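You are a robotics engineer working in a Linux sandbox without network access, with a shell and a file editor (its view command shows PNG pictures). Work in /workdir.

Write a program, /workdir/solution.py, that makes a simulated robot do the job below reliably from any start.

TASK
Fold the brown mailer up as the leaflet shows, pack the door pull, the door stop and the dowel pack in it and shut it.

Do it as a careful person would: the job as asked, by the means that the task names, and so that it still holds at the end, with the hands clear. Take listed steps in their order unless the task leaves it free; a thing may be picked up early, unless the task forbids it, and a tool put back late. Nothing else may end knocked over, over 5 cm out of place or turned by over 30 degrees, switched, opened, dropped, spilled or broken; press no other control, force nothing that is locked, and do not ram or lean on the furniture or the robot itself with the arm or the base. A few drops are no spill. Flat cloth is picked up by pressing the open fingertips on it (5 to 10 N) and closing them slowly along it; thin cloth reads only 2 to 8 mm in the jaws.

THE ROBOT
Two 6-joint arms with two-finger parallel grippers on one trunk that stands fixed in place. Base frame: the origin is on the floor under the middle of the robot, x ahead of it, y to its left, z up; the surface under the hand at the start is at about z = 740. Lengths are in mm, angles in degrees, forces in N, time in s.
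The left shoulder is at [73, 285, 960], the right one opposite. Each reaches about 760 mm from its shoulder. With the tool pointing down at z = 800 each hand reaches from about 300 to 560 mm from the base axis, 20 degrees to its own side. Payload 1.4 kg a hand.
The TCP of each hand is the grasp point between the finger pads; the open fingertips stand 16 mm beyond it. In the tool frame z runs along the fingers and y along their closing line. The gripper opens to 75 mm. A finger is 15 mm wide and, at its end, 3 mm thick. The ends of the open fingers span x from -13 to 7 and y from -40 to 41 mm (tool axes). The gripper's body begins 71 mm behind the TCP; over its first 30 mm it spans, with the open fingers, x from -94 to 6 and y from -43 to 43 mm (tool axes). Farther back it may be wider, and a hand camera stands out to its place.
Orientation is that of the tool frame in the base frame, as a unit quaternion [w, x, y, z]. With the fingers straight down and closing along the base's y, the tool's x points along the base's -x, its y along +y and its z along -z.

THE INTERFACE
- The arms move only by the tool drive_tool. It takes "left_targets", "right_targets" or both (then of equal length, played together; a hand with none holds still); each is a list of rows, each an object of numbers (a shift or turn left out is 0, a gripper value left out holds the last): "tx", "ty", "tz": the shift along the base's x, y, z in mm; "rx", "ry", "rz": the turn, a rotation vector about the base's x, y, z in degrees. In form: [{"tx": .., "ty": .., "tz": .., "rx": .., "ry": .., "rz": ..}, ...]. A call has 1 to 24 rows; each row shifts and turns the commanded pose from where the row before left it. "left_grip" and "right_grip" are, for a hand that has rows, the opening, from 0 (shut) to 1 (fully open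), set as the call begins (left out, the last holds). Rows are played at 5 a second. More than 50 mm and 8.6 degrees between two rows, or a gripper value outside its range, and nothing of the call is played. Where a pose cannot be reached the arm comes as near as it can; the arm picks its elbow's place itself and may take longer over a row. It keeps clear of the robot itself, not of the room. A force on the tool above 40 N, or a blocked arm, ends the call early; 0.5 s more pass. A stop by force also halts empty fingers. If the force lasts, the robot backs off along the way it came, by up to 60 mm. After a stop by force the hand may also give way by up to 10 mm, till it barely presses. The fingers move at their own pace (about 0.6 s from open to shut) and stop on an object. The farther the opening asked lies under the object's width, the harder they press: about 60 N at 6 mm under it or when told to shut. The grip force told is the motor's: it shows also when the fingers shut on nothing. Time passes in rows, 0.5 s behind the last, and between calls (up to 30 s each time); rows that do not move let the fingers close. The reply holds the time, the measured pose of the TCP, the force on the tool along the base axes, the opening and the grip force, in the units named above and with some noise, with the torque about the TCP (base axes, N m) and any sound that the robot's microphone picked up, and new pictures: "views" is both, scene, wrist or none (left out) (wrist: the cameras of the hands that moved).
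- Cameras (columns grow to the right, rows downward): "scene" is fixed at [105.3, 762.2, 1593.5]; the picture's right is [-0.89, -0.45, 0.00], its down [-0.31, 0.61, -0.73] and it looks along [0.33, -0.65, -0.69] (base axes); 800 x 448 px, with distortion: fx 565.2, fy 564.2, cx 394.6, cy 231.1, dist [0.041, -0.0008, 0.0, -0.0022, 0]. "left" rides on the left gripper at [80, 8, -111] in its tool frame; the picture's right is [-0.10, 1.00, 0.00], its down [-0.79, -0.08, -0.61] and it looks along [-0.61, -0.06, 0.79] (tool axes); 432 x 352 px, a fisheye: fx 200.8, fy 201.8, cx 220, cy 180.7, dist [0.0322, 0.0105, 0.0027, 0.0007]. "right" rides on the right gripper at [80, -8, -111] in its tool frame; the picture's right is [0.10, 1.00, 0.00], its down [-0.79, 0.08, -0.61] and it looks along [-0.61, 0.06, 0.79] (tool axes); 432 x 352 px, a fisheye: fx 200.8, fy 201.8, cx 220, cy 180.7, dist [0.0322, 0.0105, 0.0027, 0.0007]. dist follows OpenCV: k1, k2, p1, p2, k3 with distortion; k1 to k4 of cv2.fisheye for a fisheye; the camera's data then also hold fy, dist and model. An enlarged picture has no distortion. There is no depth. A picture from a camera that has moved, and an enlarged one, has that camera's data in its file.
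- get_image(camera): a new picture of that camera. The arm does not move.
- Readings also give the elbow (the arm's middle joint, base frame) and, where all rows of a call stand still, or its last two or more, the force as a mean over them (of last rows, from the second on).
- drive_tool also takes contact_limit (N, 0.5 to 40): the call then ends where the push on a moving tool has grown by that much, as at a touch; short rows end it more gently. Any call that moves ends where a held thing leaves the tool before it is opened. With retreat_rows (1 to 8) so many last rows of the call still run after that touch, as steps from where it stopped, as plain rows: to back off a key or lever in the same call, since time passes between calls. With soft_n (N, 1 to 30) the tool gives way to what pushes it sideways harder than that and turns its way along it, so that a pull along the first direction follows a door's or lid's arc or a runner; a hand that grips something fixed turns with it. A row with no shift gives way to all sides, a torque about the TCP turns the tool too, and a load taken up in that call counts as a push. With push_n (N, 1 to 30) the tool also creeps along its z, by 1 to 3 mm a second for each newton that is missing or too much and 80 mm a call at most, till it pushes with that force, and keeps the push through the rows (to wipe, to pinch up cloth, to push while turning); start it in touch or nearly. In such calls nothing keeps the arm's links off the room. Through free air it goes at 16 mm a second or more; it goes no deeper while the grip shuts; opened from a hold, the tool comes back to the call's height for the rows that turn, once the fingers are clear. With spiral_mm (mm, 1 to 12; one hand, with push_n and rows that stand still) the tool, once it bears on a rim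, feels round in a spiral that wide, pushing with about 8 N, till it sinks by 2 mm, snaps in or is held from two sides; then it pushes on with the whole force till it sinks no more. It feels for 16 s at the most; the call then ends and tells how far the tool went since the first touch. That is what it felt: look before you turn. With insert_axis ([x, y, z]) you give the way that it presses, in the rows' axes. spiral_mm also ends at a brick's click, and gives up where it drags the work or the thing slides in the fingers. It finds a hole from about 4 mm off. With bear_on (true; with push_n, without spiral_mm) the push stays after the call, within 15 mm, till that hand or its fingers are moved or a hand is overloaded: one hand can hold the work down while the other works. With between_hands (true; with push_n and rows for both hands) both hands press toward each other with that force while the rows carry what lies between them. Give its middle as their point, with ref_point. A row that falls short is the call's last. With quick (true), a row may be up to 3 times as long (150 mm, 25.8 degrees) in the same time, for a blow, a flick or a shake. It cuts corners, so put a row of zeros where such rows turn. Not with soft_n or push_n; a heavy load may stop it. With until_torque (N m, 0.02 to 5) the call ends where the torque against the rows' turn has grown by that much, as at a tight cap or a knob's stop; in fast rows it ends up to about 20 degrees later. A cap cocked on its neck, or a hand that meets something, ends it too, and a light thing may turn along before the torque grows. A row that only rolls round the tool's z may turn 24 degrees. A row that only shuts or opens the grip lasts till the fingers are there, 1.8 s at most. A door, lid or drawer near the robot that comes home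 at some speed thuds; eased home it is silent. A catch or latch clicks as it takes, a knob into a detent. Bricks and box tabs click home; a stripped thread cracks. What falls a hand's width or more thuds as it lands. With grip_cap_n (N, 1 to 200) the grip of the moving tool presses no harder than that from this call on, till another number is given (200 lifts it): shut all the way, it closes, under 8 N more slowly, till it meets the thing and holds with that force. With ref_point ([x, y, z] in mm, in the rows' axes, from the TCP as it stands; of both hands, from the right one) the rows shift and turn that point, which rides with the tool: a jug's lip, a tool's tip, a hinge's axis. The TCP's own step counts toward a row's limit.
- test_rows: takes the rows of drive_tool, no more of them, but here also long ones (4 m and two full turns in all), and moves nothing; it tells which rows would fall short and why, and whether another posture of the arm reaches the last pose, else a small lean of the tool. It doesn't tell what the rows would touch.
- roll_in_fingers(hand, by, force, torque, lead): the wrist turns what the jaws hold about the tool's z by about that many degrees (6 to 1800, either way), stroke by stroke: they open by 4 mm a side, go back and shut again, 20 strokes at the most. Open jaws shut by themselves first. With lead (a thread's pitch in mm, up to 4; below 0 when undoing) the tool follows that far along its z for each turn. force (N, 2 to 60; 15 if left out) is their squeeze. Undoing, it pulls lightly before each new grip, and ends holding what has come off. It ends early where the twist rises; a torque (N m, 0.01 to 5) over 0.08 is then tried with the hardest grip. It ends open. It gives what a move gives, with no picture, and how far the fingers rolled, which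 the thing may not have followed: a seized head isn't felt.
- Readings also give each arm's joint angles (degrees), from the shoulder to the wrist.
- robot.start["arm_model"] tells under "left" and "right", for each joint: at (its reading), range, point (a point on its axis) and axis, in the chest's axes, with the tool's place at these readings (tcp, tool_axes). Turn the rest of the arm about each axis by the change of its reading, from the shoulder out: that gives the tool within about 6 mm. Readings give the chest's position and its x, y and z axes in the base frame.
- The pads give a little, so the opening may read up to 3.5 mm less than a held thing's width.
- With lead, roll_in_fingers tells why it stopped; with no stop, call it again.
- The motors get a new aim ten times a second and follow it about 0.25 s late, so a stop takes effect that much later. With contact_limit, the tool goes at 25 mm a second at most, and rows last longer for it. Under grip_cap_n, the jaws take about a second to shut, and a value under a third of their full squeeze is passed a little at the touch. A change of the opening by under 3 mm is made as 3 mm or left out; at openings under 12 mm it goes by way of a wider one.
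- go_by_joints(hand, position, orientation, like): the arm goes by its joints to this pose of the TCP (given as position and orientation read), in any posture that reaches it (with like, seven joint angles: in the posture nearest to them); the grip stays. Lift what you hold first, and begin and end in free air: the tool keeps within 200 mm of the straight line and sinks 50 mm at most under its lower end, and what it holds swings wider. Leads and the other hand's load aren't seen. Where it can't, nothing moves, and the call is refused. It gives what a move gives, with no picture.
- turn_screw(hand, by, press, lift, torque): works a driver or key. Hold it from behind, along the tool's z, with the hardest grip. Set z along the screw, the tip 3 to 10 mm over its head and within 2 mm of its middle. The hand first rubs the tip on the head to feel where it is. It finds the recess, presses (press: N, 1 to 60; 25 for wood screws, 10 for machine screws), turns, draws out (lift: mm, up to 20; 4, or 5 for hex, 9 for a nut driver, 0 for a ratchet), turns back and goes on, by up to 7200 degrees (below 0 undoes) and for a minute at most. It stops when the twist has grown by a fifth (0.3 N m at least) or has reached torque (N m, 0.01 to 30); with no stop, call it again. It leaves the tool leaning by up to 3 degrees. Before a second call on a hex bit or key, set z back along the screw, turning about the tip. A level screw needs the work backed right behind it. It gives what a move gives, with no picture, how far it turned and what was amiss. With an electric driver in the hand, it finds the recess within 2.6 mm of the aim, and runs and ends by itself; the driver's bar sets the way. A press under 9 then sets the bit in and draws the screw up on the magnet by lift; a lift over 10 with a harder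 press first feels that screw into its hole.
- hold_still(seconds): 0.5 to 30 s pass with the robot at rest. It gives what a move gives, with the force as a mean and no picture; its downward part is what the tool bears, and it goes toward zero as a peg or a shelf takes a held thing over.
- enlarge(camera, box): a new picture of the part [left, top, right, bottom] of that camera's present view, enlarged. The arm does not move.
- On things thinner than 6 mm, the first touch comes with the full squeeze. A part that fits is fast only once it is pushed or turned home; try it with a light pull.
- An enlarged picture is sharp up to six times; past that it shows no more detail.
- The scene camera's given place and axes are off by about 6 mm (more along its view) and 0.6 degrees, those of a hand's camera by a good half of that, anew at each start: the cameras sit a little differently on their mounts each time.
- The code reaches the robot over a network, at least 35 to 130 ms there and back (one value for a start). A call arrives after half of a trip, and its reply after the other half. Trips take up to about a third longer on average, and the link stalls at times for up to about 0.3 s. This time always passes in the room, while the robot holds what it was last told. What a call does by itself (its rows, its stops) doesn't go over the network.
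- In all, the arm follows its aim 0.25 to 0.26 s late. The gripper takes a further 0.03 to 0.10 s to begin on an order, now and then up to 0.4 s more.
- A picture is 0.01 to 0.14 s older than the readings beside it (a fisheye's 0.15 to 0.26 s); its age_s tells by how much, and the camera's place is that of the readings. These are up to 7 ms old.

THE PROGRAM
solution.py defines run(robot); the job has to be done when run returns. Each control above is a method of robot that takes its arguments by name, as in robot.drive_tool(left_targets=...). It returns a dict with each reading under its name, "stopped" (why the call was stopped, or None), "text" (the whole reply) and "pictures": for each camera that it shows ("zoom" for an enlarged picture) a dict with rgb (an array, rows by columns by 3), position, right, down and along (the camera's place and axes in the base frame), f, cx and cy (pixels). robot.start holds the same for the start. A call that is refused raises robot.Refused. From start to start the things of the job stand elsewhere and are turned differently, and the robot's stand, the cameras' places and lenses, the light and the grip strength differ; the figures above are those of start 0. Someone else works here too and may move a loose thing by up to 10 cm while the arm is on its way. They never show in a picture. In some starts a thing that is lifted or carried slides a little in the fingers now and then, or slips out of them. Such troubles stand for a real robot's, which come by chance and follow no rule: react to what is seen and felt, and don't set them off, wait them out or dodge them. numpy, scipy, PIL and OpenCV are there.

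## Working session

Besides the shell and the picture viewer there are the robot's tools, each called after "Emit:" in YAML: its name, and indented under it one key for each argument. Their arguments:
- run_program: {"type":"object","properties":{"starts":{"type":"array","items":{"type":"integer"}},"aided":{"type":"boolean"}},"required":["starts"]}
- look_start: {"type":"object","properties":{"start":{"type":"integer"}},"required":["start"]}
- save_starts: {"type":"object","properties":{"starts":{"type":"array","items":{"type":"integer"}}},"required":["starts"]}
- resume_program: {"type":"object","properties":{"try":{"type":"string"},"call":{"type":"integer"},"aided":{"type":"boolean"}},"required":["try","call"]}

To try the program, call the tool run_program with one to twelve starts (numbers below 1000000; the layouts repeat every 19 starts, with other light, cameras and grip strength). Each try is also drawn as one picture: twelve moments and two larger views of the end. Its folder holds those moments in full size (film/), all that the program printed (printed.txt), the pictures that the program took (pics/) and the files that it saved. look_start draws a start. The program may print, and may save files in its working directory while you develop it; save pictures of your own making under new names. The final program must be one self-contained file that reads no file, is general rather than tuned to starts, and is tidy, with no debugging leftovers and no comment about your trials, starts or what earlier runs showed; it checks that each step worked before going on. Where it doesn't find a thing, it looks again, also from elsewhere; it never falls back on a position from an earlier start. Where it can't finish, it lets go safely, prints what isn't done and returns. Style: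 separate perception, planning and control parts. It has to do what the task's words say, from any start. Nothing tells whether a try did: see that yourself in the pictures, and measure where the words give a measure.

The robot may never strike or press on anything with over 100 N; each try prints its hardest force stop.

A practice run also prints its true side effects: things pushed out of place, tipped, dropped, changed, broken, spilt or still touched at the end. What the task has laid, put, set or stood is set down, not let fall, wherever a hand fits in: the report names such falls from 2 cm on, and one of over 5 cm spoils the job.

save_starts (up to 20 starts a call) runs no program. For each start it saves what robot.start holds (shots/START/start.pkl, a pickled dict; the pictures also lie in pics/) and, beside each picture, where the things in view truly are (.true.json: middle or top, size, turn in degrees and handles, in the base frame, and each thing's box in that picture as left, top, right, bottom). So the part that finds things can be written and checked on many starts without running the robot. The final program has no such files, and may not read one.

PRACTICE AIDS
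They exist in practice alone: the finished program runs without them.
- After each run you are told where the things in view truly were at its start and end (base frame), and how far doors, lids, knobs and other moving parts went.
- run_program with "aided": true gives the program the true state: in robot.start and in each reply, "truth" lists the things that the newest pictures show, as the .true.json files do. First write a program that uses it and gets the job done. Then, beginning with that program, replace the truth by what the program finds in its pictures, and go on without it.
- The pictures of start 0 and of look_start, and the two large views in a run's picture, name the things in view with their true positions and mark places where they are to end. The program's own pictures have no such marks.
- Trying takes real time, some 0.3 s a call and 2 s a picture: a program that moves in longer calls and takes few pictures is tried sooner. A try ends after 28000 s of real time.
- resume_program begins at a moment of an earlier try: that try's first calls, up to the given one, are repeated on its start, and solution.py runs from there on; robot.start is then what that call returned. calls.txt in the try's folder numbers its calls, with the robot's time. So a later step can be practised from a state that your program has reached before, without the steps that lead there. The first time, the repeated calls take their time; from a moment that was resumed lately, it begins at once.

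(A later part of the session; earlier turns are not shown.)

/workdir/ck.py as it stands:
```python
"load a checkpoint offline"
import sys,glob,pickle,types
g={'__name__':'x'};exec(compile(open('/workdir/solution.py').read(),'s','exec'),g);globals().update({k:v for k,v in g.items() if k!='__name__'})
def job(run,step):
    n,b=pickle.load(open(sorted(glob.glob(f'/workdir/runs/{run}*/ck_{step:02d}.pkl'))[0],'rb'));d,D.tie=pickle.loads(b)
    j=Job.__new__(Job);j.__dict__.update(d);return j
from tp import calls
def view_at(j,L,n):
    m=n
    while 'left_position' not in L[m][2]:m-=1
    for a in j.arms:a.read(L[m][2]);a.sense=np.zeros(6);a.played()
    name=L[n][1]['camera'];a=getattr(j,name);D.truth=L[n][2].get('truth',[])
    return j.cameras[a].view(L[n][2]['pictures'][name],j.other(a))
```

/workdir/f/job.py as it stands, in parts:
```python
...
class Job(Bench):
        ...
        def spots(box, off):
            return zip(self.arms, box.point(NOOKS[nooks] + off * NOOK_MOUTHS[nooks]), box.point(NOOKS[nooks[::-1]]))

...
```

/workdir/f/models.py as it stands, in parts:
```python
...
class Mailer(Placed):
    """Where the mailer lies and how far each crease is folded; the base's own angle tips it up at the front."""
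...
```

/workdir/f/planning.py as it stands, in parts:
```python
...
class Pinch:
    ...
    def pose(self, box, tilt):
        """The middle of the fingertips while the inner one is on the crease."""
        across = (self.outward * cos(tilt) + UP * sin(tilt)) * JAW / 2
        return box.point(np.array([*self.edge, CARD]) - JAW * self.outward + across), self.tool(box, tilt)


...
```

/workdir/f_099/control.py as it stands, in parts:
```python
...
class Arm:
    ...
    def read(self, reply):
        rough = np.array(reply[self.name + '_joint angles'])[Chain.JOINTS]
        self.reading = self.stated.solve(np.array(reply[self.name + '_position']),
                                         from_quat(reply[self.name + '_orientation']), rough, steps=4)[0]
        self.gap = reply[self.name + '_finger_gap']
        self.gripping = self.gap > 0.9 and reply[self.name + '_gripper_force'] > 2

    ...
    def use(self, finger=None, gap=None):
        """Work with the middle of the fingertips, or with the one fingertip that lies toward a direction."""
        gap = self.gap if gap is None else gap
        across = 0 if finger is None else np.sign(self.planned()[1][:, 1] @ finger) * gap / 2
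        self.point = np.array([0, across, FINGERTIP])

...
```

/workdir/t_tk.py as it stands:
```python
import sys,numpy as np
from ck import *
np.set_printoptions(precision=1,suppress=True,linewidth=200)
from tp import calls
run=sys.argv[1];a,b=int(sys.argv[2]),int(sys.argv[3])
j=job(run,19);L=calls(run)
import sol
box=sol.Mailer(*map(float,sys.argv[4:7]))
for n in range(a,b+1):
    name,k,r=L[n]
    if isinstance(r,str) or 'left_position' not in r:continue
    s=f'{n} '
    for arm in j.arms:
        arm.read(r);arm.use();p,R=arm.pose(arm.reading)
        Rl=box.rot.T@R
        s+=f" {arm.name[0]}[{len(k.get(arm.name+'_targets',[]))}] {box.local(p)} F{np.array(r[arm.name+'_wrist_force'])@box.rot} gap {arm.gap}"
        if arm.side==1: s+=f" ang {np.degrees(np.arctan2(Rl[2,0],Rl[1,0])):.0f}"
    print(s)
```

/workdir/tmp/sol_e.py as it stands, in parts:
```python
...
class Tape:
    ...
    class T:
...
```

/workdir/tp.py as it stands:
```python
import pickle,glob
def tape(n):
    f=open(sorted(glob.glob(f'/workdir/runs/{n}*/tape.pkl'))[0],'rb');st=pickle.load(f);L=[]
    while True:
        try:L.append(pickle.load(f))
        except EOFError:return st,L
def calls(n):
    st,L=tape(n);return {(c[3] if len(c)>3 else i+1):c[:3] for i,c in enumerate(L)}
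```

```bash
cd /workdir; cut -c1-170 runs/102_start20/dbg.txt | sed -E 's/back=(8[89]|9.) //; s/front=(8[89]|9.) //; s/[LR][iot]=(8[89]|9.) ?//g' | head -120
```

```text
[341] == 16 pack the door pull  t=0 cpu=0
[343] see q 0.98 441 20 -87 d [0.2 0.5] 0.3 
[346] ware door pull 313 419 26 lie 0 d [ 5.4 -3.6] 0.9
[346] transfer left door pull cost 18 end -1 tilt 10 lean 0 put 0 to 314 418 -95
[348] hover:
[348] ware door pull 313 420 26 lie 0 d [ 5.2 -4.1] 0.7
[356] STOP None ['left hand out of reach, approached as far as the arm can: row 1 (row 1: joint 6 at its end (1 is at the shoulder); short by 19.0 mm and 5.0 degrees)']
[358] REFUSED go_by_joints it found no way there; nothing moved
[360] REFUSED go_by_joints it found no way there; nothing moved
[367] ware door pull 326 415 -94 lie 0 d [1.2 4.4] -0.1
[367] transfer left door pull cost 0 end 1 tilt 18 lean 0 put 0 to 420 19 93
[369] hover:
[369] ware door pull 326 416 -93 lie 0 d [2.3 4.4] 0.5
[387] see q 0.98 437 21 -86 d [ 1. -0.] 0.4 
[387] ware door pull 421 23 96 lie 0 d [-1.1  2.2] 2.0
[387]   inside: u -68.7 62.2 v -34.6 3.0
[388]  TRUE 437 22 -86.0 tilt 0 
[388]    true door pull [418.9  21.2 751. ] yaw 93.0 tilt 0 in box [ -0.9 -18.   11. ] -180.0
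[388]    true door stop [ 298.3 -498.1  748. ] yaw 80.0 tilt 0
[388]    true dowel pack [ 412.1 -537.   748. ] yaw 112.0 tilt 0
[388] == 17 pack the door stop  t=910 cpu=9
[390] ware door stop 296 -499 82 lie 0 d [ 1.3 -1.7] 0.8
[390] transfer right door stop cost 4 end 1 tilt 18 lean 0 put 12 to 451 44 -100
[392] hover:
[392] ware door stop 323 -426 80 lie 0 d [-0.8 -4. ] 0.4
[392] SETBACK the door stop has been moved ['pack:2237', 'new:2911', 'transfer:2258', 'take:2290']
[392]  l tip [-461.5 -153.7  221. ] err [ 1.1 -2.   1. ] [-0.2  0.3  0.1] gap 21.1
[392]  r tip [ 524.4 -179.4   52.4] err [ 0.6 -0.4 -3.1] [-0.5  0.3 -0.2] gap 50.9
[393]  TRUE 437 22 -86.0 tilt 0 
[393]    true door pull [418.9  21.2 751. ] yaw 93.0 tilt 0 in box [ -0.9 -18.   11. ] -180.0
[393]    true door stop [ 327.1 -427.6  748. ] yaw 79.0 tilt 0
[393]    true dowel pack [ 412.1 -537.   748. ] yaw 112.0 tilt 0
[398] see lid/37 tuck/4 Rw/37 Lw/3 q 0.98 438 20 -86 d [1.1 0.7] 0.4 Lw=-5(-1)
[400] ware door stop 325 -427 80 lie 0 d [-0.6 -2.4] 0.0
[400] transfer right door stop cost 4 end 1 tilt 18 lean 0 put 12 to 452 44 -100
[402] hover:
[402] ware door stop 324 -425 80 lie 0 d [-2.3 -3.1] 0.1
[418] see q 0.99 438 21 -85 d [0.5 0.7] 0.6 Lw=-5(-1)
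[418] ware door stop 444 59 -112 lie 2 d [ 8.1 12.8] -13.0
[418]   inside: u -93.3 18.5 v -4.9 47.2
[419]  TRUE 437 22 -86.0 tilt 0 
[419]    true door pull [418.9  24.2 751. ] yaw 99.0 tilt 0 in box [ -3.9 -17.8  11. ] -174.0
[419]    true door stop [452.5  46.8 751. ] yaw -100.0 tilt 0 in box [-24.1  17.3  11. ] -13.0
[419]    true dowel pack [ 412.1 -537.   748. ] yaw 112.0 tilt 0
[419] == 18 pack the dowel pack  t=983 cpu=17
[421] ware dowel pack 412 -539 114 lie 0 d [ 2.2 -0.5] 0.9
[421] transfer right dowel pack cost 7 end 1 tilt 18 lean 0 put 22 to 472 -21 -85
[423] hover:
[423] ware dowel pack 411 -539 113 lie 0 d [ 1.1 -1.3] -0.0
[438] see q 0.96 438 21 -86 d [0.3 0.6] 0.4 Lw=-5(-1)
[438] ware dowel pack 478 -21 96 lie 0 d [-1.7  3. ] -179.0
[438]   inside: u 4.4 85.6 v 13.0 60.2
[439]  TRUE 437 22 -86.0 tilt 0 
[439]    true door pull [413.8  29.1 751. ] yaw 91.0 tilt 0 in box [ -9.2 -22.5  11. ] 178.0
[439]    true door stop [452.4  47.8 751. ] yaw -100.0 tilt 0 in box [-25.1  17.3  11. ] -13.0
[439]    true dowel pack [474.7 -22.8 751. ] yaw -86.0 tilt 0 in box [46.9 34.6 11. ] 1.0
[439] == 19 shut the lid  t=1031 cpu=21
[441] see lid/124 q 0.95 435 23 -86 d [-2.1 -1.4] -0.1 Lw=-5(-1)
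[445] see lid/203 q 0.93 435 23 -86 d [-1.4 -1.4] -0.2 Lw=-4(-1)
[456] pre-tuck TRUE 528 14 -86.0 tilt 0 Lw=90 lid=39 Rw=88
[456]    true door pull [502.9  21.7 751. ] yaw 91.0 tilt 0 in box [ -9.3 -24.5  11. ] 178.0
[456]    true door stop [542.6  39.4 751. ] yaw -101.0 tilt 0 in box [-24.2  16.3  11. ] -14.0
[456]    true dowel pack [567.9 -31.1 751. ] yaw -86.0 tilt 0 in box [48.  36.5 11. ] 1.0
[458] see q 0.95 529 15 -86 d [-0.7  0.5] 0.1 lid=41(39) Rw=93(88) Lw=89(90)
[466] carried TRUE 583 -175 -69.0 tilt 0 Lw=89 lid=73 Rw=89 tuck=5
[466]    true door pull [ 555.5 -176.4  751. ] yaw 109.0 tilt 0 in box [ -8.3 -25.7  11. ] 179.0
[466]    true door stop [ 588.  -146.8  752. ] yaw -83.0 tilt 0 in box [-24.3  15.2  12. ] -13.0
[466]    true dowel pack [ 633.1 -206.   752. ] yaw -68.0 tilt 0 in box [47.2 36.  12. ] 2.0
[478] tuck 1 TRUE 582 -176 -68.0 tilt 0 Lw=89 lid=74 Rw=89 tuck=3
[478]     L [-82.4 -93.  114.4] grip [-85.  -97.7 114.4] tip [  -0.  -122.8  119.5] R [-9.  31.3 87.2]
[481] tuck 3 TRUE 580 -172 -69.0 tilt 1 Lw=89 lid=66 Rw=89 tuck=14
[481]     L [-79.3 -86.4 134.3] grip [-85.  -92.1 130.1] tip [  -0.  -117.4  134.4] R [-6.  37.  93.4]
[488] tuck 9 TRUE 580 -180 -69.0 tilt 0 Lw=88 lid=52 Rw=88 tuck=79
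[488]     L [-83.5 -59.2 126.6] grip [-85.  -67.3 121.5] tip [ -0.  -86.2 104.3] R [-12.6  42.6  97.9]
[493] tuck 13 TRUE 583 -177 -71.0 tilt 0 Lw=89 lid=56 Rw=89 tuck=93
[493]     L [-83.3 -53.7 112.4] grip [-85.  -62.4 105.9] tip [  0.  -75.1  83.7] R [-12.1  37.8  97.7]
[496] STOP stopped in row 4 (left hand): the arm was blocked; the commanded pose is now the measured one []
[496] SETBACK a move was cut short ['close_box:2721', 'fold_tuck:2814', 'go:1242', 'play:1259']
[496]  l tip [-87.  -48.4 106.8] err [0. 0. 0.] [0. 0. 0.] gap 2.7
[496]  r tip [-15.8  44.4 101.7] err [0. 0. 0.] [0. 0. 0.] gap 0.0
[497]  TRUE 590 -177 -74.0 tilt 3 Lw=89 lid=58 Rw=89 tuck=98
[497]    true door pull [ 560.5 -176.3  753. ] yaw 103.0 tilt 3 in box [ -8.5 -27.8  13. ] 178.0
[497]    true door stop [ 596.1 -149.6  756. ] yaw -89.0 tilt 3 in box [-24.3  13.7  16. ] -14.0
[497]    true dowel pack [ 636.2 -212.9  757. ] yaw -73.0 tilt 3 in box [47.6 34.9 17. ] 2.0
[504] STOP stopped in row 7 (left hand): the held thing left the tool; the commanded pose is now the measured one []
[509] NOT SEEN lid/134 tuck/46 Rw/39 Lw/15 q 0.14 0.52 0.52 0.14 582 -180 -70 d [52.3  0.9] 25.0 lid=79(40) tuck=0(56) Rw=93(88) Lw=89(88)
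[511] see lid/116 tuck/45 Rw/9 Lw/18 q 0.30 0.74 0.73 0.30 585 -131 -92 d [-0.8  1.1] 0.6 lid=52(41) tuck=25(56) Rw=86(88) Lw=89(88)
[514] see lid/191 tuck/110 Rw/18 Lw/19 q 0.92 585 -131 -92 d [-1.4  1. ] 0.7 lid=43(41) tuck=56(56) Rw=79(88) Lw=89(88)
[517] STOP None ['left hand out of reach, approached as far as the arm can: row 1 (row 1: joint 5, 6 at its end (1 is at the shoulder); short by 15.0 mm and 2.0 degrees)'
[522] SETBACK the fingers missed the card ['close_box:2721', 'fold_tuck:2793', 'nip:2078']
[522]  l tip [-82.5 -59.6 173.7] err [ 2.5 -0.3 12.7] [0.5 1.8 0.8] gap 0.0
[522]  r tip [ 352.6 -324.8  220. ] err [ 0.3 -3.5 -0. ] [-0.3 -0.  -0.5] gap 0.0
[523]  TRUE 581 -140 -90.0 tilt 0 Lw=88 lid=38 Rw=88 tuck=51
[523]    true door pull [ 551.7 -128.4  751. ] yaw 87.0 tilt 0 in box [-11.5 -29.2  11. ] 178.0
[523]    true door stop [ 593.4 -113.7  751. ] yaw -104.0 tilt 0 in box [-26.2  12.5  11. ] -13.0
[523]    true dowel pack [ 615.8 -188.3  751. ] yaw -89.0 tilt 0 in box [48.4 34.8 11. ] 2.0
[529] see lid/110 tuck/21 Rw/8 Lw/14 q 0.95 581 -139 -90 d [-0.9  0.4] 0.3 lid=40(38) tuck=48(51) Rw=73(88) Lw=93(88)
[533] see lid/113 tuck/30 Rw/13 Lw/0 q 0.17 0.91 597 -136 -83 d [-1.5 -2.1] 2.0 lid=74(71) tuck=59(60) Rw=98(89) Lw=93(89)
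[533] SETBACK the mailer is not where it was ['close_box:2716', 'bring_back:2544', 'grip_wall:2553', 'glance:2057']
[533]  l tip [-644.1 -271.3  220.9] err [ 0.  -1.5  0.9] [ 0.1  2.4 -0. ] gap 0.0
[533]  r tip [ 39.7 -91.3 103.7] err [-2.2 -7.8  0.9] [-1.2  0.6 -0.5] gap 39.9
[534]  TRUE 599 -138 -85.0 tilt 0 Lw=89 lid=71 Rw=89 tuck=60
[534]    true door pull [ 568.7 -129.1  751. ] yaw 92.0 tilt 0 in box [-11.1 -29.3  11. ] 178.0
[534]    true door stop [ 609.3 -109.4  751. ] yaw -100.0 tilt 0 in box [-27.2  12.9  11. ] -14.0
[539] see lid/87 tuck/34 Rw/6 Lw/2 q 0.95 600 -135 -84 d [-2.3  0.1] 0.5 lid=59(57) tuck=54(56) Rw=97(89) Lw=103(89)
[541] see lid/163 tuck/87 Rw/10 Lw/14 q 0.93 599 -134 -84 d [-3.9 -0.5] 0.6 lid=59(57) tuck=55(56) Rw=87(89) Lw=102(89)
[551] tuck 16 TRUE 601 -139 -85.0 tilt 0 Lw=89 lid=57 Rw=89 tuck=61
[551]     L [-86.2 -77.7 120.7] grip [-85.  -78.4 120.8] tip [   0.  -100.8  108.4] R [-22.4  37.  100.2]
[553] tuck 17 TRUE 600 -139 -86.0 tilt 0 Lw=89 lid=56 Rw=89 tuck=67
[553]     L [-86.8 -74.1 119. ] grip [-85.  -75.9 118.6] tip [  0.  -97.  104.3] R [-25.7  48.1  95. ]
[555] tuck 18 TRUE 596 -140 -86.0 tilt 0 Lw=88 lid=50 Rw=88 tuck=81
[555]     L [-87.2 -62.  126.6] grip [-85.  -64.  126.1] tip [ -0.  -83.1 109.1] R [-26.3  50.8  96.6]
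[557] tuck 19 TRUE 594 -140 -86.0 tilt 0 Lw=88 lid=49 Rw=88 tuck=88
[557]     L [-88.  -55.9 125.7] grip [-85.  -59.8 124.9] tip [  0.  -77.1 106.1] R [-26.3  53.7  95.8]
[559] tuck 20 TRUE 595 -139 -86.0 tilt 0 Lw=88 lid=48 Rw=88 tuck=94
[559]     L [-87.4 -51.4 124.5] grip [-85.  -55.2 124. ] tip [  0.  -70.6 103.5] R [-24.2  48.1 123.7]
[561] tuck 21 TRUE 599 -137 -86.0 tilt 0 Lw=88 lid=48 Rw=88 tuck=100
[561]     L [-87.  -49.  122.2] grip [-85.  -51.8 121.4] tip [  0.  -64.9  99.4] R [-20.7  33.2 114.5]
[564] tuck 23 TRUE 602 -136 -86.0 tilt 1 Lw=88 lid=48 Rw=88 tuck=106
[564]     L [-86.8 -47.3 119.4] grip [-85.  -49.  118.5] tip [  0.  -59.8  95.3] R [-20.2  26.3 107.7]
```

```bash
cd /workdir; cut -c1-170 runs/102_start20/dbg.txt | sed -E 's/back=(8[89]|9.) //; s/front=(8[89]|9.) //; s/[LR][iot]=(8[89]|9.) ?//g' | grep -v "true d" | sed -n '/^.564/,$p' | head -24; python3 t_tk.py 102_start20 467 504 581 -177 -70; python3 - <<'E'
from ck import *
j=job('102_start20',19);b=j.layout.spots['tuck'];print(b.x,b.y,b.yaw)
from tp import calls
L=calls('102_start20')
for n in range(486,497):
    if 'left_joint angles' in L[n][2]:print(n,L[n][2]['left_joint angles'])
E
```

```text
[564] tuck 23 TRUE 602 -136 -86.0 tilt 1 Lw=88 lid=48 Rw=88 tuck=106
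[564]     L [-86.8 -47.3 119.4] grip [-85.  -49.  118.5] tip [  0.  -59.8  95.3] R [-20.2  26.3 107.7]
[571] tuck 29 TRUE 605 -132 -87.0 tilt 6 Lw=89 lid=58 Rw=89 tuck=107
[571]     L [-83.3 -63.3  98.7] grip [-85.  -54.1  99. ] tip [  0.  -60.5  74.2] R [-21.8  37.6 102.9]
[576] pre-press TRUE 606 -132 -85.0 tilt 0 Lw=89 lid=64 Rw=89 tuck=63
[578] see lid/108 tuck/46 q 0.93 606 -132 -85 d [-0.9  0.1] -0.3 lid=66(64) tuck=61(63) Rw=86(89) Lw=102(89)
[578] SETBACK the tuck did not go in ['close_box:2722', 'new:2911', 'press_lid:2831']
[578]  l tip [-148.   -47.5  165.6] err [ 1.4  0.5 -5.4] [1.2 0.1 1.7] gap 12.2
[578]  r tip [ -9.3  -7.9 130.6] err [ -2.7  -6.9 -14.3] [-2.   0.2  0.2] gap 0.0
[579]  TRUE 606 -132 -85.0 tilt 0 Lw=89 lid=64 Rw=89 tuck=63
[584]  TRUE 606 -132 -85.0 tilt 0 
[584] END t=1324
467  l[24] [-123.7  -84.3  147.9] F[-1.5 -2.7  0.8] gap 30.2 ang 168 r[0] [ 44.7 -96.7 114.6] F[-1.9 -0.6  1.6] gap 2.5
468  l[7] [-129.4  -81.5  107.6] F[ 1.9  1.  -2.8] gap 30.2 ang 168 r[0] [ 44.7 -96.4 114.5] F[-2.1  0.2  3. ] gap 2.5
469  l[3] [-126.7  -84.8  111.3] F[ 1.4  1.3 -2.4] gap 30.2 ang 168 r[0] [ 44.7 -96.4 114.4] F[-2.1 -0.2  2. ] gap 2.5
470  l[7] [-80.1 -96.6 114.7] F[-3.2 -1.8  1.5] gap 30.2 ang 168 r[0] [ 44.8 -96.5 114.3] F[-2.2 -0.6  2.2] gap 2.5
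471  l[6] [-79.3 -96.1 113.3] F[-2.6 -1.5  0.9] gap 2.3 ang 169 r[0] [ 44.8 -96.9 113.3] F[-1.8 -0.9  2.8] gap 2.5
472  l[0] [-79.2 -96.1 113.3] F[-2.3 -1.9  1.6] gap 2.3 ang 169 r[2] [ 44.8 -96.9 113.2] F[-1.7 -1.4  2.2] gap 2.5
473  l[0] [-79.2 -96.  113.4] F[-2.8 -1.2  2.8] gap 2.3 ang 169 r[3] [ 46.1 -98.2 109.5] F[-0.8 -0.2  1.2] gap 22.4
474  l[0] [-78.9 -96.1 113.4] F[-3.3 -0.9  2.3] gap 2.3 ang 169 r[2] [  66.  -130.5  115.3] F[ 1.4  0.8 -2.5] gap 22.4
475  l[24] [-78.3 -96.8 113.1] F[-1.6 -1.1  2.5] gap 2.3 ang 170 r[24] [ 99.8 -40.1 148.8] F[-1.2 -2.9 -1.4] gap 0.0
476  l[20] [-77.6 -97.  112.4] F[-1.6 -0.3  1.4] gap 2.3 ang 169 r[20] [-11.8  31.4  86.5] F[-0.4 -1.   6.2] gap 0.0
477  l[4] [-80.9 -93.5 114.5] F[ 3.2  0.9 -4. ] gap 2.3 ang 169 r[4] [-12.6  31.7  86.8] F[-1.2 -4.9  3.5] gap 0.0
479  l[4] [-83.6 -89.7 125.4] F[ 2.   0.5 -4.1] gap 2.3 ang 170 r[4] [-13.7  34.2  90.4] F[-1.2 -3.5  3.1] gap 0.0
480  l[4] [-83.7 -85.1 134.4] F[ 2.1 -0.8 -4.9] gap 2.3 ang 171 r[4] [-13.3  38.1  93. ] F[-0.9 -4.   3.3] gap 0.0
482  l[4] [-83.8 -82.1 136.6] F[ 2.4 -0.7 -5.3] gap 2.3 ang 179 r[4] [-12.5  39.5  95.4] F[-0.9 -3.1  1.2] gap 0.0
483  l[4] [-84.5 -78.4 136.7] F[ 3.   0.7 -5.3] gap 2.3 ang -173 r[4] [-12.7  40.   96.6] F[-1.5 -3.2  2.8] gap 0.0
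484  l[4] [-81.8 -72.5 141.3] F[ 2.   1.2 -3.9] gap 2.3 ang -165 r[4] [-12.8  41.5  97.4] F[-0.7 -2.6  3. ] gap 0.0
485  l[4] [-83.4 -69.3 136. ] F[ 2.4 -0.  -4.6] gap 2.3 ang -156 r[4] [-12.9  41.5  97.6] F[-0.8 -3.3  1.8] gap 0.0
486  l[4] [-78.8 -69.  131.1] F[ 2.  -0.8 -4.2] gap 2.3 ang -146 r[4] [-12.9  40.5  96.6] F[-0.2 -2.7  2.7] gap 0.0
487  l[4] [-79.3 -64.6 126.6] F[ 2.3  0.5 -3.7] gap 2.3 ang -136 r[4] [-12.7  39.9  97.5] F[-0.6 -3.1  2.2] gap 0.0
489  l[4] [-79.7 -62.4 123.8] F[ 2.7  0.1 -2.4] gap 2.3 ang -131 r[4] [-12.8  39.6  97.5] F[-0.8 -3.2  2.9] gap 0.0
490  l[4] [-80.8 -60.7 119.8] F[ 2.9 -0.6 -3. ] gap 2.3 ang -127 r[4] [-13.3  39.   96.7] F[-0.6 -3.2  2.9] gap 0.0
491  l[4] [-82.8 -56.1 114.4] F[ 2.7 -0.7 -4.5] gap 2.3 ang -121 r[4] [-13.3  39.1  97. ] F[-1.1 -2.9  2.5] gap 0.0
492  l[4] [-83.  -52.5 112.4] F[ 3.9 -0.5 -3.8] gap 2.3 ang -118 r[4] [-12.6  39.4  97.2] F[-0.6 -2.5  3. ] gap 0.0
494  l[4] [-84.  -49.3 109.6] F[ 2.1  0.1 -5.3] gap 2.5 ang -115 r[4] [-12.8  40.1  98.2] F[-0.9 -2.8  2.9] gap 0.0
495  l[4] [-83.7 -47.5 110. ] F[ 2.4  0.1 -5.2] gap 2.5 ang -111 r[4] [-12.7  41.4  99.9] F[-0.3 -1.1  3. ] gap 0.0
496  l[4] [-83.9 -48.5 106.8] F[-0.6  0.1 -0.5] gap 2.7 ang -108 r[4] [-12.6  44.3 101.7] F[-0.2  0.6  1. ] gap 0.0
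498  l[4] [-83.8 -49.  106.4] F[-1.9 -2.   0. ] gap 2.7 ang -109 r[0] [-12.6  44.5 101.9] F[-0.3  1.   0.5] gap 0.0
499  l[3] [-83.7 -49.4 106.6] F[-1.6 -2.6  0.8] gap 22.6 ang -109 r[0] [-12.6  44.5 101.9] F[-0.4  0.6 -0.7] gap 0.0
500  l[7] [-87.9 -52.2 171.6] F[-1.  -0.4 -3.7] gap 23.2 ang -110 r[0] [-12.4  46.2 102.8] F[-0.6  1.1  1.2] gap 0.0
501  l[0] [-87.5 -53.3 173.1] F[-1.6 -1.4 -2.2] gap 23.2 ang -110 r[0] [-12.4  46.5 102.9] F[0.3 0.8 1.2] gap 0.0
502  l[0] [-87.  -53.5 174.6] F[-0.3 -0.8 -2.8] gap 23.0 ang -110 r[7] [ -3.3  12.5 159.5] F[1.1 3.9 0.5] gap 0.0
503  l[0] [-87.  -53.4 174.8] F[-0.3  0.4 -2.9] gap 23.0 ang -110 r[0] [ -3.7   9.4 159. ] F[ 1.2  2.9 -0.3] gap 0.0
504  l[24] [-202.9   66.3  178.7] F[0.1 1.5 0. ] gap 22.6 ang -121 r[0] [ -5.6  11.1 159.5] F[-0.   0.9  0. ] gap 0.0
582 -180 -70
486 [30.7, 57.5, 0.0, 88.5, -46.4, 39.3, 48.1]
487 [31.0, 55.7, 0.0, 89.3, -42.7, 40.9, 36.8]
489 [31.2, 54.9, 0.0, 89.8, -41.2, 41.7, 31.0]
490 [31.4, 54.1, 0.0, 90.4, -39.9, 42.7, 25.5]
491 [31.5, 53.5, 0.0, 91.1, -38.6, 44.0, 19.2]
492 [31.6, 53.0, 0.0, 91.7, -37.9, 45.4, 15.7]
494 [31.7, 52.8, 0.0, 91.9, -37.6, 46.1, 12.5]
495 [32.0, 52.0, 0.0, 92.3, -36.6, 47.2, 8.7]
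496 [32.3, 52.0, 0.0, 92.7, -36.5, 47.4, 5.8]
```

```bash
cd /workdir; cat > t_tq.py <<'E'
import sys,numpy as np
from ck import *
np.set_printoptions(precision=2,suppress=True,linewidth=200)
from tp import calls
run=sys.argv[1];a,b=int(sys.argv[2]),int(sys.argv[3])
j=job(run,19);L=calls(run)
import sol
box=sol.Mailer(*map(float,sys.argv[4:7]))
out=[]
for n in range(a,b+1):
    name,k,r=L[n]
    if isinstance(r,str) or 'left_position' not in r:continue
    arm=j.left;arm.read(r);arm.use();p,R=arm.pose(arm.reading);Rl=box.rot.T@R
    out.append(f"{(np.degrees(np.arctan2(Rl[2,0],Rl[1,0]))-90)%360:.0f}:{(np.array(r['left_wrist_torque'])@box.rot)[0]:.2f}/{(np.array(r['left_wrist_force'])@box.rot)[2]:.1f}")
print(run,' '.join(out),'grip',r['left_gripper_force'])
E
python3 t_tq.py 102_start20 476 495 581 -177 -70;python3 t_tq.py 099_start20 451 472 588 -184 -73; python3 t_tq.py 099_start20 493 509 585 -182 -75; python3 t_tq.py 099_start27 461 482 580 -183 -72.4;python3 t_tq.py 099_start22 497 518 588 -181 -73
```

```text
102_start20 79:-0.03/1.4 79:-0.12/-4.0 80:-0.22/-4.1 81:-0.32/-4.9 89:-0.35/-5.3 97:-0.36/-5.3 105:-0.31/-3.9 114:-0.24/-4.6 124:-0.19/-4.2 134:-0.20/-3.7 139:-0.20/-2.4 143:-0.26/-3.0 149:-0.33/-4.5 152:-0.47/-3.8 155:-0.51/-5.3 159:-0.56/-5.2 grip 35.7
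099_start20 79:-0.02/1.1 79:-0.10/-3.9 80:-0.22/-4.9 82:-0.34/-5.3 89:-0.33/-4.3 96:-0.33/-4.9 105:-0.25/-4.7 114:-0.28/-3.1 124:-0.21/-2.1 133:-0.20/-2.4 139:-0.15/-3.0 144:-0.12/-1.9 149:-0.10/-0.9 153:-0.14/-1.6 156:-0.20/-2.0 160:-0.27/-2.8 163:-0.29/-2.5 166:-0.39/-2.8 168:-0.61/4.3 173:-0.70/4.9 176:-0.77/8.4 166:-0.06/4.4 grip 30.1
099_start20 119:0.02/1.4 120:0.03/0.4 123:-0.05/-3.0 128:-0.03/-1.9 133:-0.09/-3.6 139:-0.05/-3.3 144:-0.04/-3.0 150:-0.08/-2.4 153:-0.06/-2.2 156:-0.18/-1.8 159:-0.25/-3.1 162:-0.35/-3.5 166:-0.40/-3.7 169:-0.34/-3.9 172:-0.37/0.7 176:-0.38/-0.2 167:0.31/0.8 grip 35.5
099_start27 78:-0.00/0.7 78:-0.07/-3.4 79:-0.21/-4.4 80:-0.35/-4.0 88:-0.36/-5.5 96:-0.33/-5.0 103:-0.32/-4.4 113:-0.23/-4.5 123:-0.19/-4.3 132:-0.19/-5.1 138:-0.13/-3.1 143:-0.15/-3.5 148:-0.13/-3.9 151:-0.14/-3.9 155:-0.10/-3.8 158:-0.24/-4.2 161:-0.34/-3.6 165:-0.40/-3.1 168:-0.43/-0.8 171:-0.45/-1.0 175:-0.40/-0.8 165:0.26/0.6 grip 36.1
099_start22 79:-0.03/2.6 79:-0.07/-4.1 80:-0.22/-4.7 81:-0.27/-5.3 88:-0.35/-6.0 96:-0.34/-5.6 105:-0.30/-4.4 114:-0.25/-3.9 123:-0.22/-3.8 133:-0.16/-4.3 138:-0.15/-2.7 144:-0.12/-3.6 149:-0.11/-2.9 152:-0.10/-3.6 155:-0.22/-2.7 158:-0.33/-2.7 161:-0.43/-4.1 165:-0.52/-3.9 169:-0.49/-0.2 171:-0.60/2.3 175:-0.77/5.2 165:-0.08/2.9 grip 51.9
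```

```bash
cd /workdir; python3 - <<'E'
from tp import calls
import cv2,numpy as np
L=calls('102_start20');out=[]
for n in (488,493,497,564):
    p=L[n][2]['pictures']['scene'];im=p['rgb']
    P=np.array([560,-130,840.])-p['position'];x,y=p['cx']+p['f']*(P@p['right'])/(P@p['along']),p['cy']+p['f']*(P@p['down'])/(P@p['along'])
    x,y=int(x),int(y);c=im[max(0,y-60):y+60,x-80:x+80];out.append(cv2.resize(c,None,fx=5,fy=5,interpolation=cv2.INTER_CUBIC))
cv2.imwrite('tmp/m.png',np.vstack([np.hstack(out[:2]),np.hstack(out[2:])])[...,::-1])
E
```

```text
(no output)
```

View /workdir/tmp/m.png

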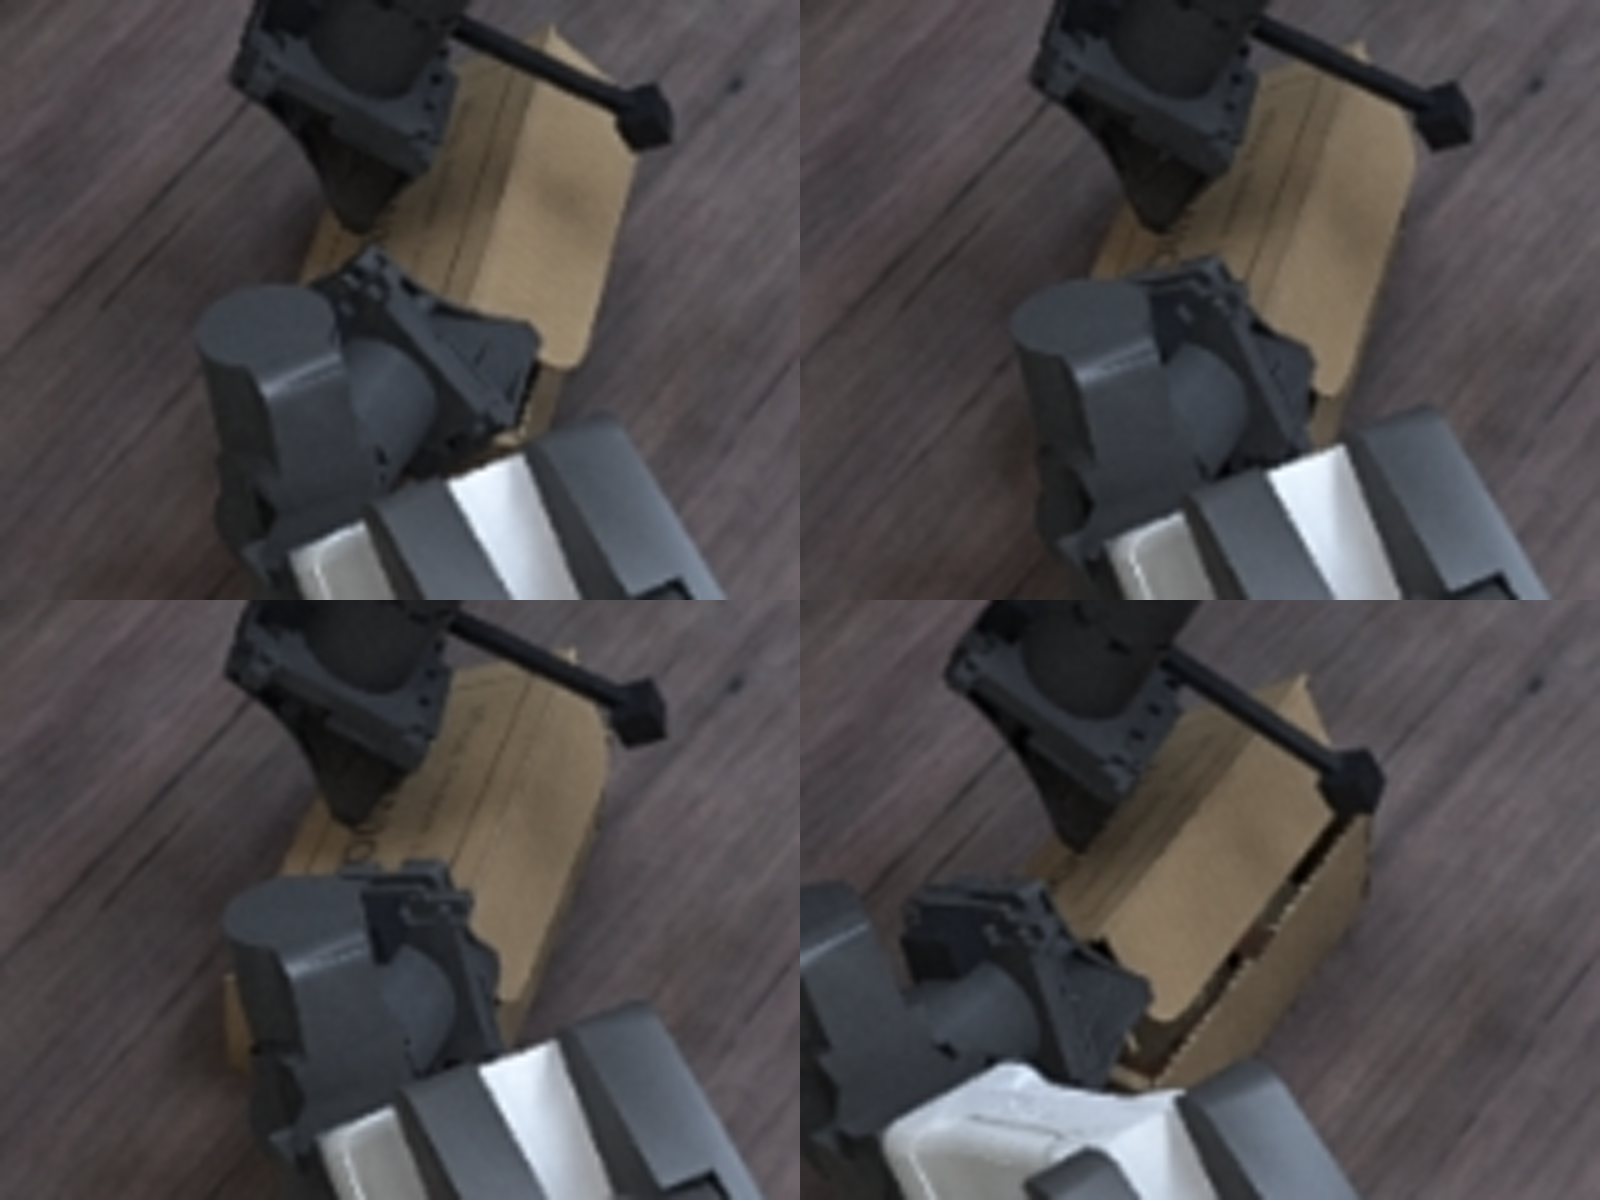

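```bash
cd /workdir; ls; grep -l -i "tuck" runs/*/printed.txt runs/*/dbg.txt 2>/dev/null | tr '\n' ' ' | cut -c1-1500; echo; grep -n -i "def .*tuck" *.py */*.py 2>/dev/null | grep -v "^solution\|^f_0\|^f/" | cut -c1-170 | head -30
```

```text
a1.py
a2.py
a3.py
a4.py
a5.py
a6.py
b.sh
base.py
blk.py
build.py
check.py
ck.py
core.py
ctl.py
d.sh
d2.sh
dev.py
devf.py
devx.py
dry.py
dset.py
e1.py
e10.py
e11.py
e2.py
e3.py
e4.py
e5.py
e6.py
e7.py
e8.py
e9.py
e_self.py
e_self2.py
ed.py
f
f_091
f_099
f_old1
g.sh
g1.py
g10.py
g11.py
g12.py
g13.py
g14.py
g15.py
g16.py
g17.py
g18.py
g19.py
g2.py
g20.py
g21.py
g22.py
g23.py
g24.py
g25.py
g26.py
g27.py
g28.py
g29.py
g3.py
g30.py
g31.py
g32.py
g33.py
g34.py
g35.py
g36.py
g37.py
g38.py
g4.py
g40.py
g41.py
g42.py
g5.py
g6.py
g7.py
g8.py
g9.py
geo.py
kin.py
lag.py
mk.py
mkset.py
model.py
mont.py
motion.py
motion_new.py
opt.py
opt2.py
ov.py
pics
pv.py
rc.py
runs
s.sh
s17.py
shots
sight.py
solution.py
start0
steps.py
sv.py
t1.py
t2.py
t_b.py
t_e.py
t_h.py
t_n.py
t_p.py
t_pk.py
t_r.py
t_r2.py
t_s.py
t_s2.py
t_s3.py
t_s4.py
t_s5.py
t_s6.py
t_s7.py
t_sl.py
t_sq.py
t_tk.py
t_tq.py
t_w.py
t_w2.py
t_y.py
tab.py
tape.py
tev.py
tfit.py
tmap.py
tmp
tp.py
tplan.py
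tplan2.py
tplan3.py
tsr.py
tv.py
tv2.py
tz.py
v.sh
v1.py
vis.py
wset.py
x1.py
x10.py
x11.py
x12.py
x2.py
x3.py
x4.py
x5.py
x6.py
x7.py
x8.py
x9.py
y1.py
y2.py
y3.py
y4.py
y5.py
y6.py
y7.py
y8.py
y9.py
z1.py
z2.py
runs/002_start2/printed.txt runs/073_start13/printed.txt runs/075_start13/printed.txt runs/076_start13/printed.txt runs/077_start13/printed.txt runs/080_start13/printed.txt runs/082_start13/printed.txt runs/102_start20/printed.txt runs/036_start13/dbg.txt runs/039_start13/dbg.txt runs/041_start13/dbg.txt runs/042_start13/dbg.txt runs/043_start13/dbg.txt runs/058_start13/dbg.txt runs/072_start13/dbg.txt runs/074_start13/dbg.txt runs/078_start13/dbg.txt runs/079_start13/dbg.txt runs/080_start13/dbg.txt runs/081_start13/dbg.txt runs/082_start13/dbg.txt runs/083_start13/dbg.txt runs/086_start13/dbg.txt runs/087_start0/dbg.txt runs/087_start10/dbg.txt runs/087_start13/dbg.txt runs/087_start16/dbg.txt runs/087_start2/dbg.txt runs/088_start19/dbg.txt runs/088_start21/dbg.txt runs/088_start25/dbg.txt runs/088_start28/dbg.txt runs/088_start29/dbg.txt runs/088_start30/dbg.txt runs/088_start32/dbg.txt runs/088_start35/dbg.txt runs/091_start19/dbg.txt runs/091_start21/dbg.txt runs/091_start25/dbg.txt runs/091_start28/dbg.txt runs/091_start29/dbg.txt runs/091_start30/dbg.txt runs/091_start32/dbg.txt runs/091_start35/dbg.txt runs/094_start32/dbg.txt runs/096_start25/dbg.txt runs/099_start20/dbg.txt runs/099_start22/dbg.txt runs/099_start23/dbg.txt runs/099_start24/dbg.txt runs/099_start27/dbg.txt runs/099_start33/dbg.txt runs/100_start24/dbg.txt runs/101_start20/dbg.txt runs/102_start20/dbg.txt 

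devf.py:11:def pname(n): return n.replace('brown mailer ','').replace(' wall top',' top').replace(' wall','').replace('lid wing','wing').replace('tuck flap','tuck')
devx.py:5:def pname(n): return n.replace('brown mailer ','').replace(' wall top',' top').replace(' wall','').replace('lid wing','wing').replace('tuck flap','tuck')
e1.py:32:between('planning','def tuck_inside(','WALLS_UP =','''def tuck_inside(box):
g25.py:2:def tuck_grip(b,a,dl,cam,u=74,r=47):
y6.py:28:def tuck_pose(H,lid,a,r,off,fn,ft):
y6.py:38:def tuck(H):
y7.py:34:def tuck_pose(H,lid,a,r,off,fn,ft):
y7.py:38:def tuck(H):
y9.py:29:def tuck_grip(b,dl=92,u=57,r=46):
y9.py:35:def tuck(H):
z1.py:3:def tuck_grip(b,dl=62,u=42,r=46):
z1.py:39:def tuck(H):
f_old1/job.py:537:    def fold_tuck(self):
f_old1/planning.py:118:def tuck_end_grip(box):
f_old1/planning.py:122:def tuck_side_grip(box):
f_old1/planning.py:208:def tuck_moments(box, left, right):
tmp/cmp.py:10:def tuck_grip(b,dl=62,u=42,r=46):
tmp/sol_e.py:1400:def tuck_end_grip(box):
tmp/sol_e.py:1404:def tuck_side_grip(box):
tmp/sol_e.py:1490:def tuck_moments(box, left, right):
tmp/sol_e.py:2549:    def fold_tuck(self):
tmp/sol_e.py:2633:def pname(n): return n.replace('brown mailer ','').replace(' wall top',' top').replace(' wall','').replace('lid wing','wing').replace('tuck flap','tuck'
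```

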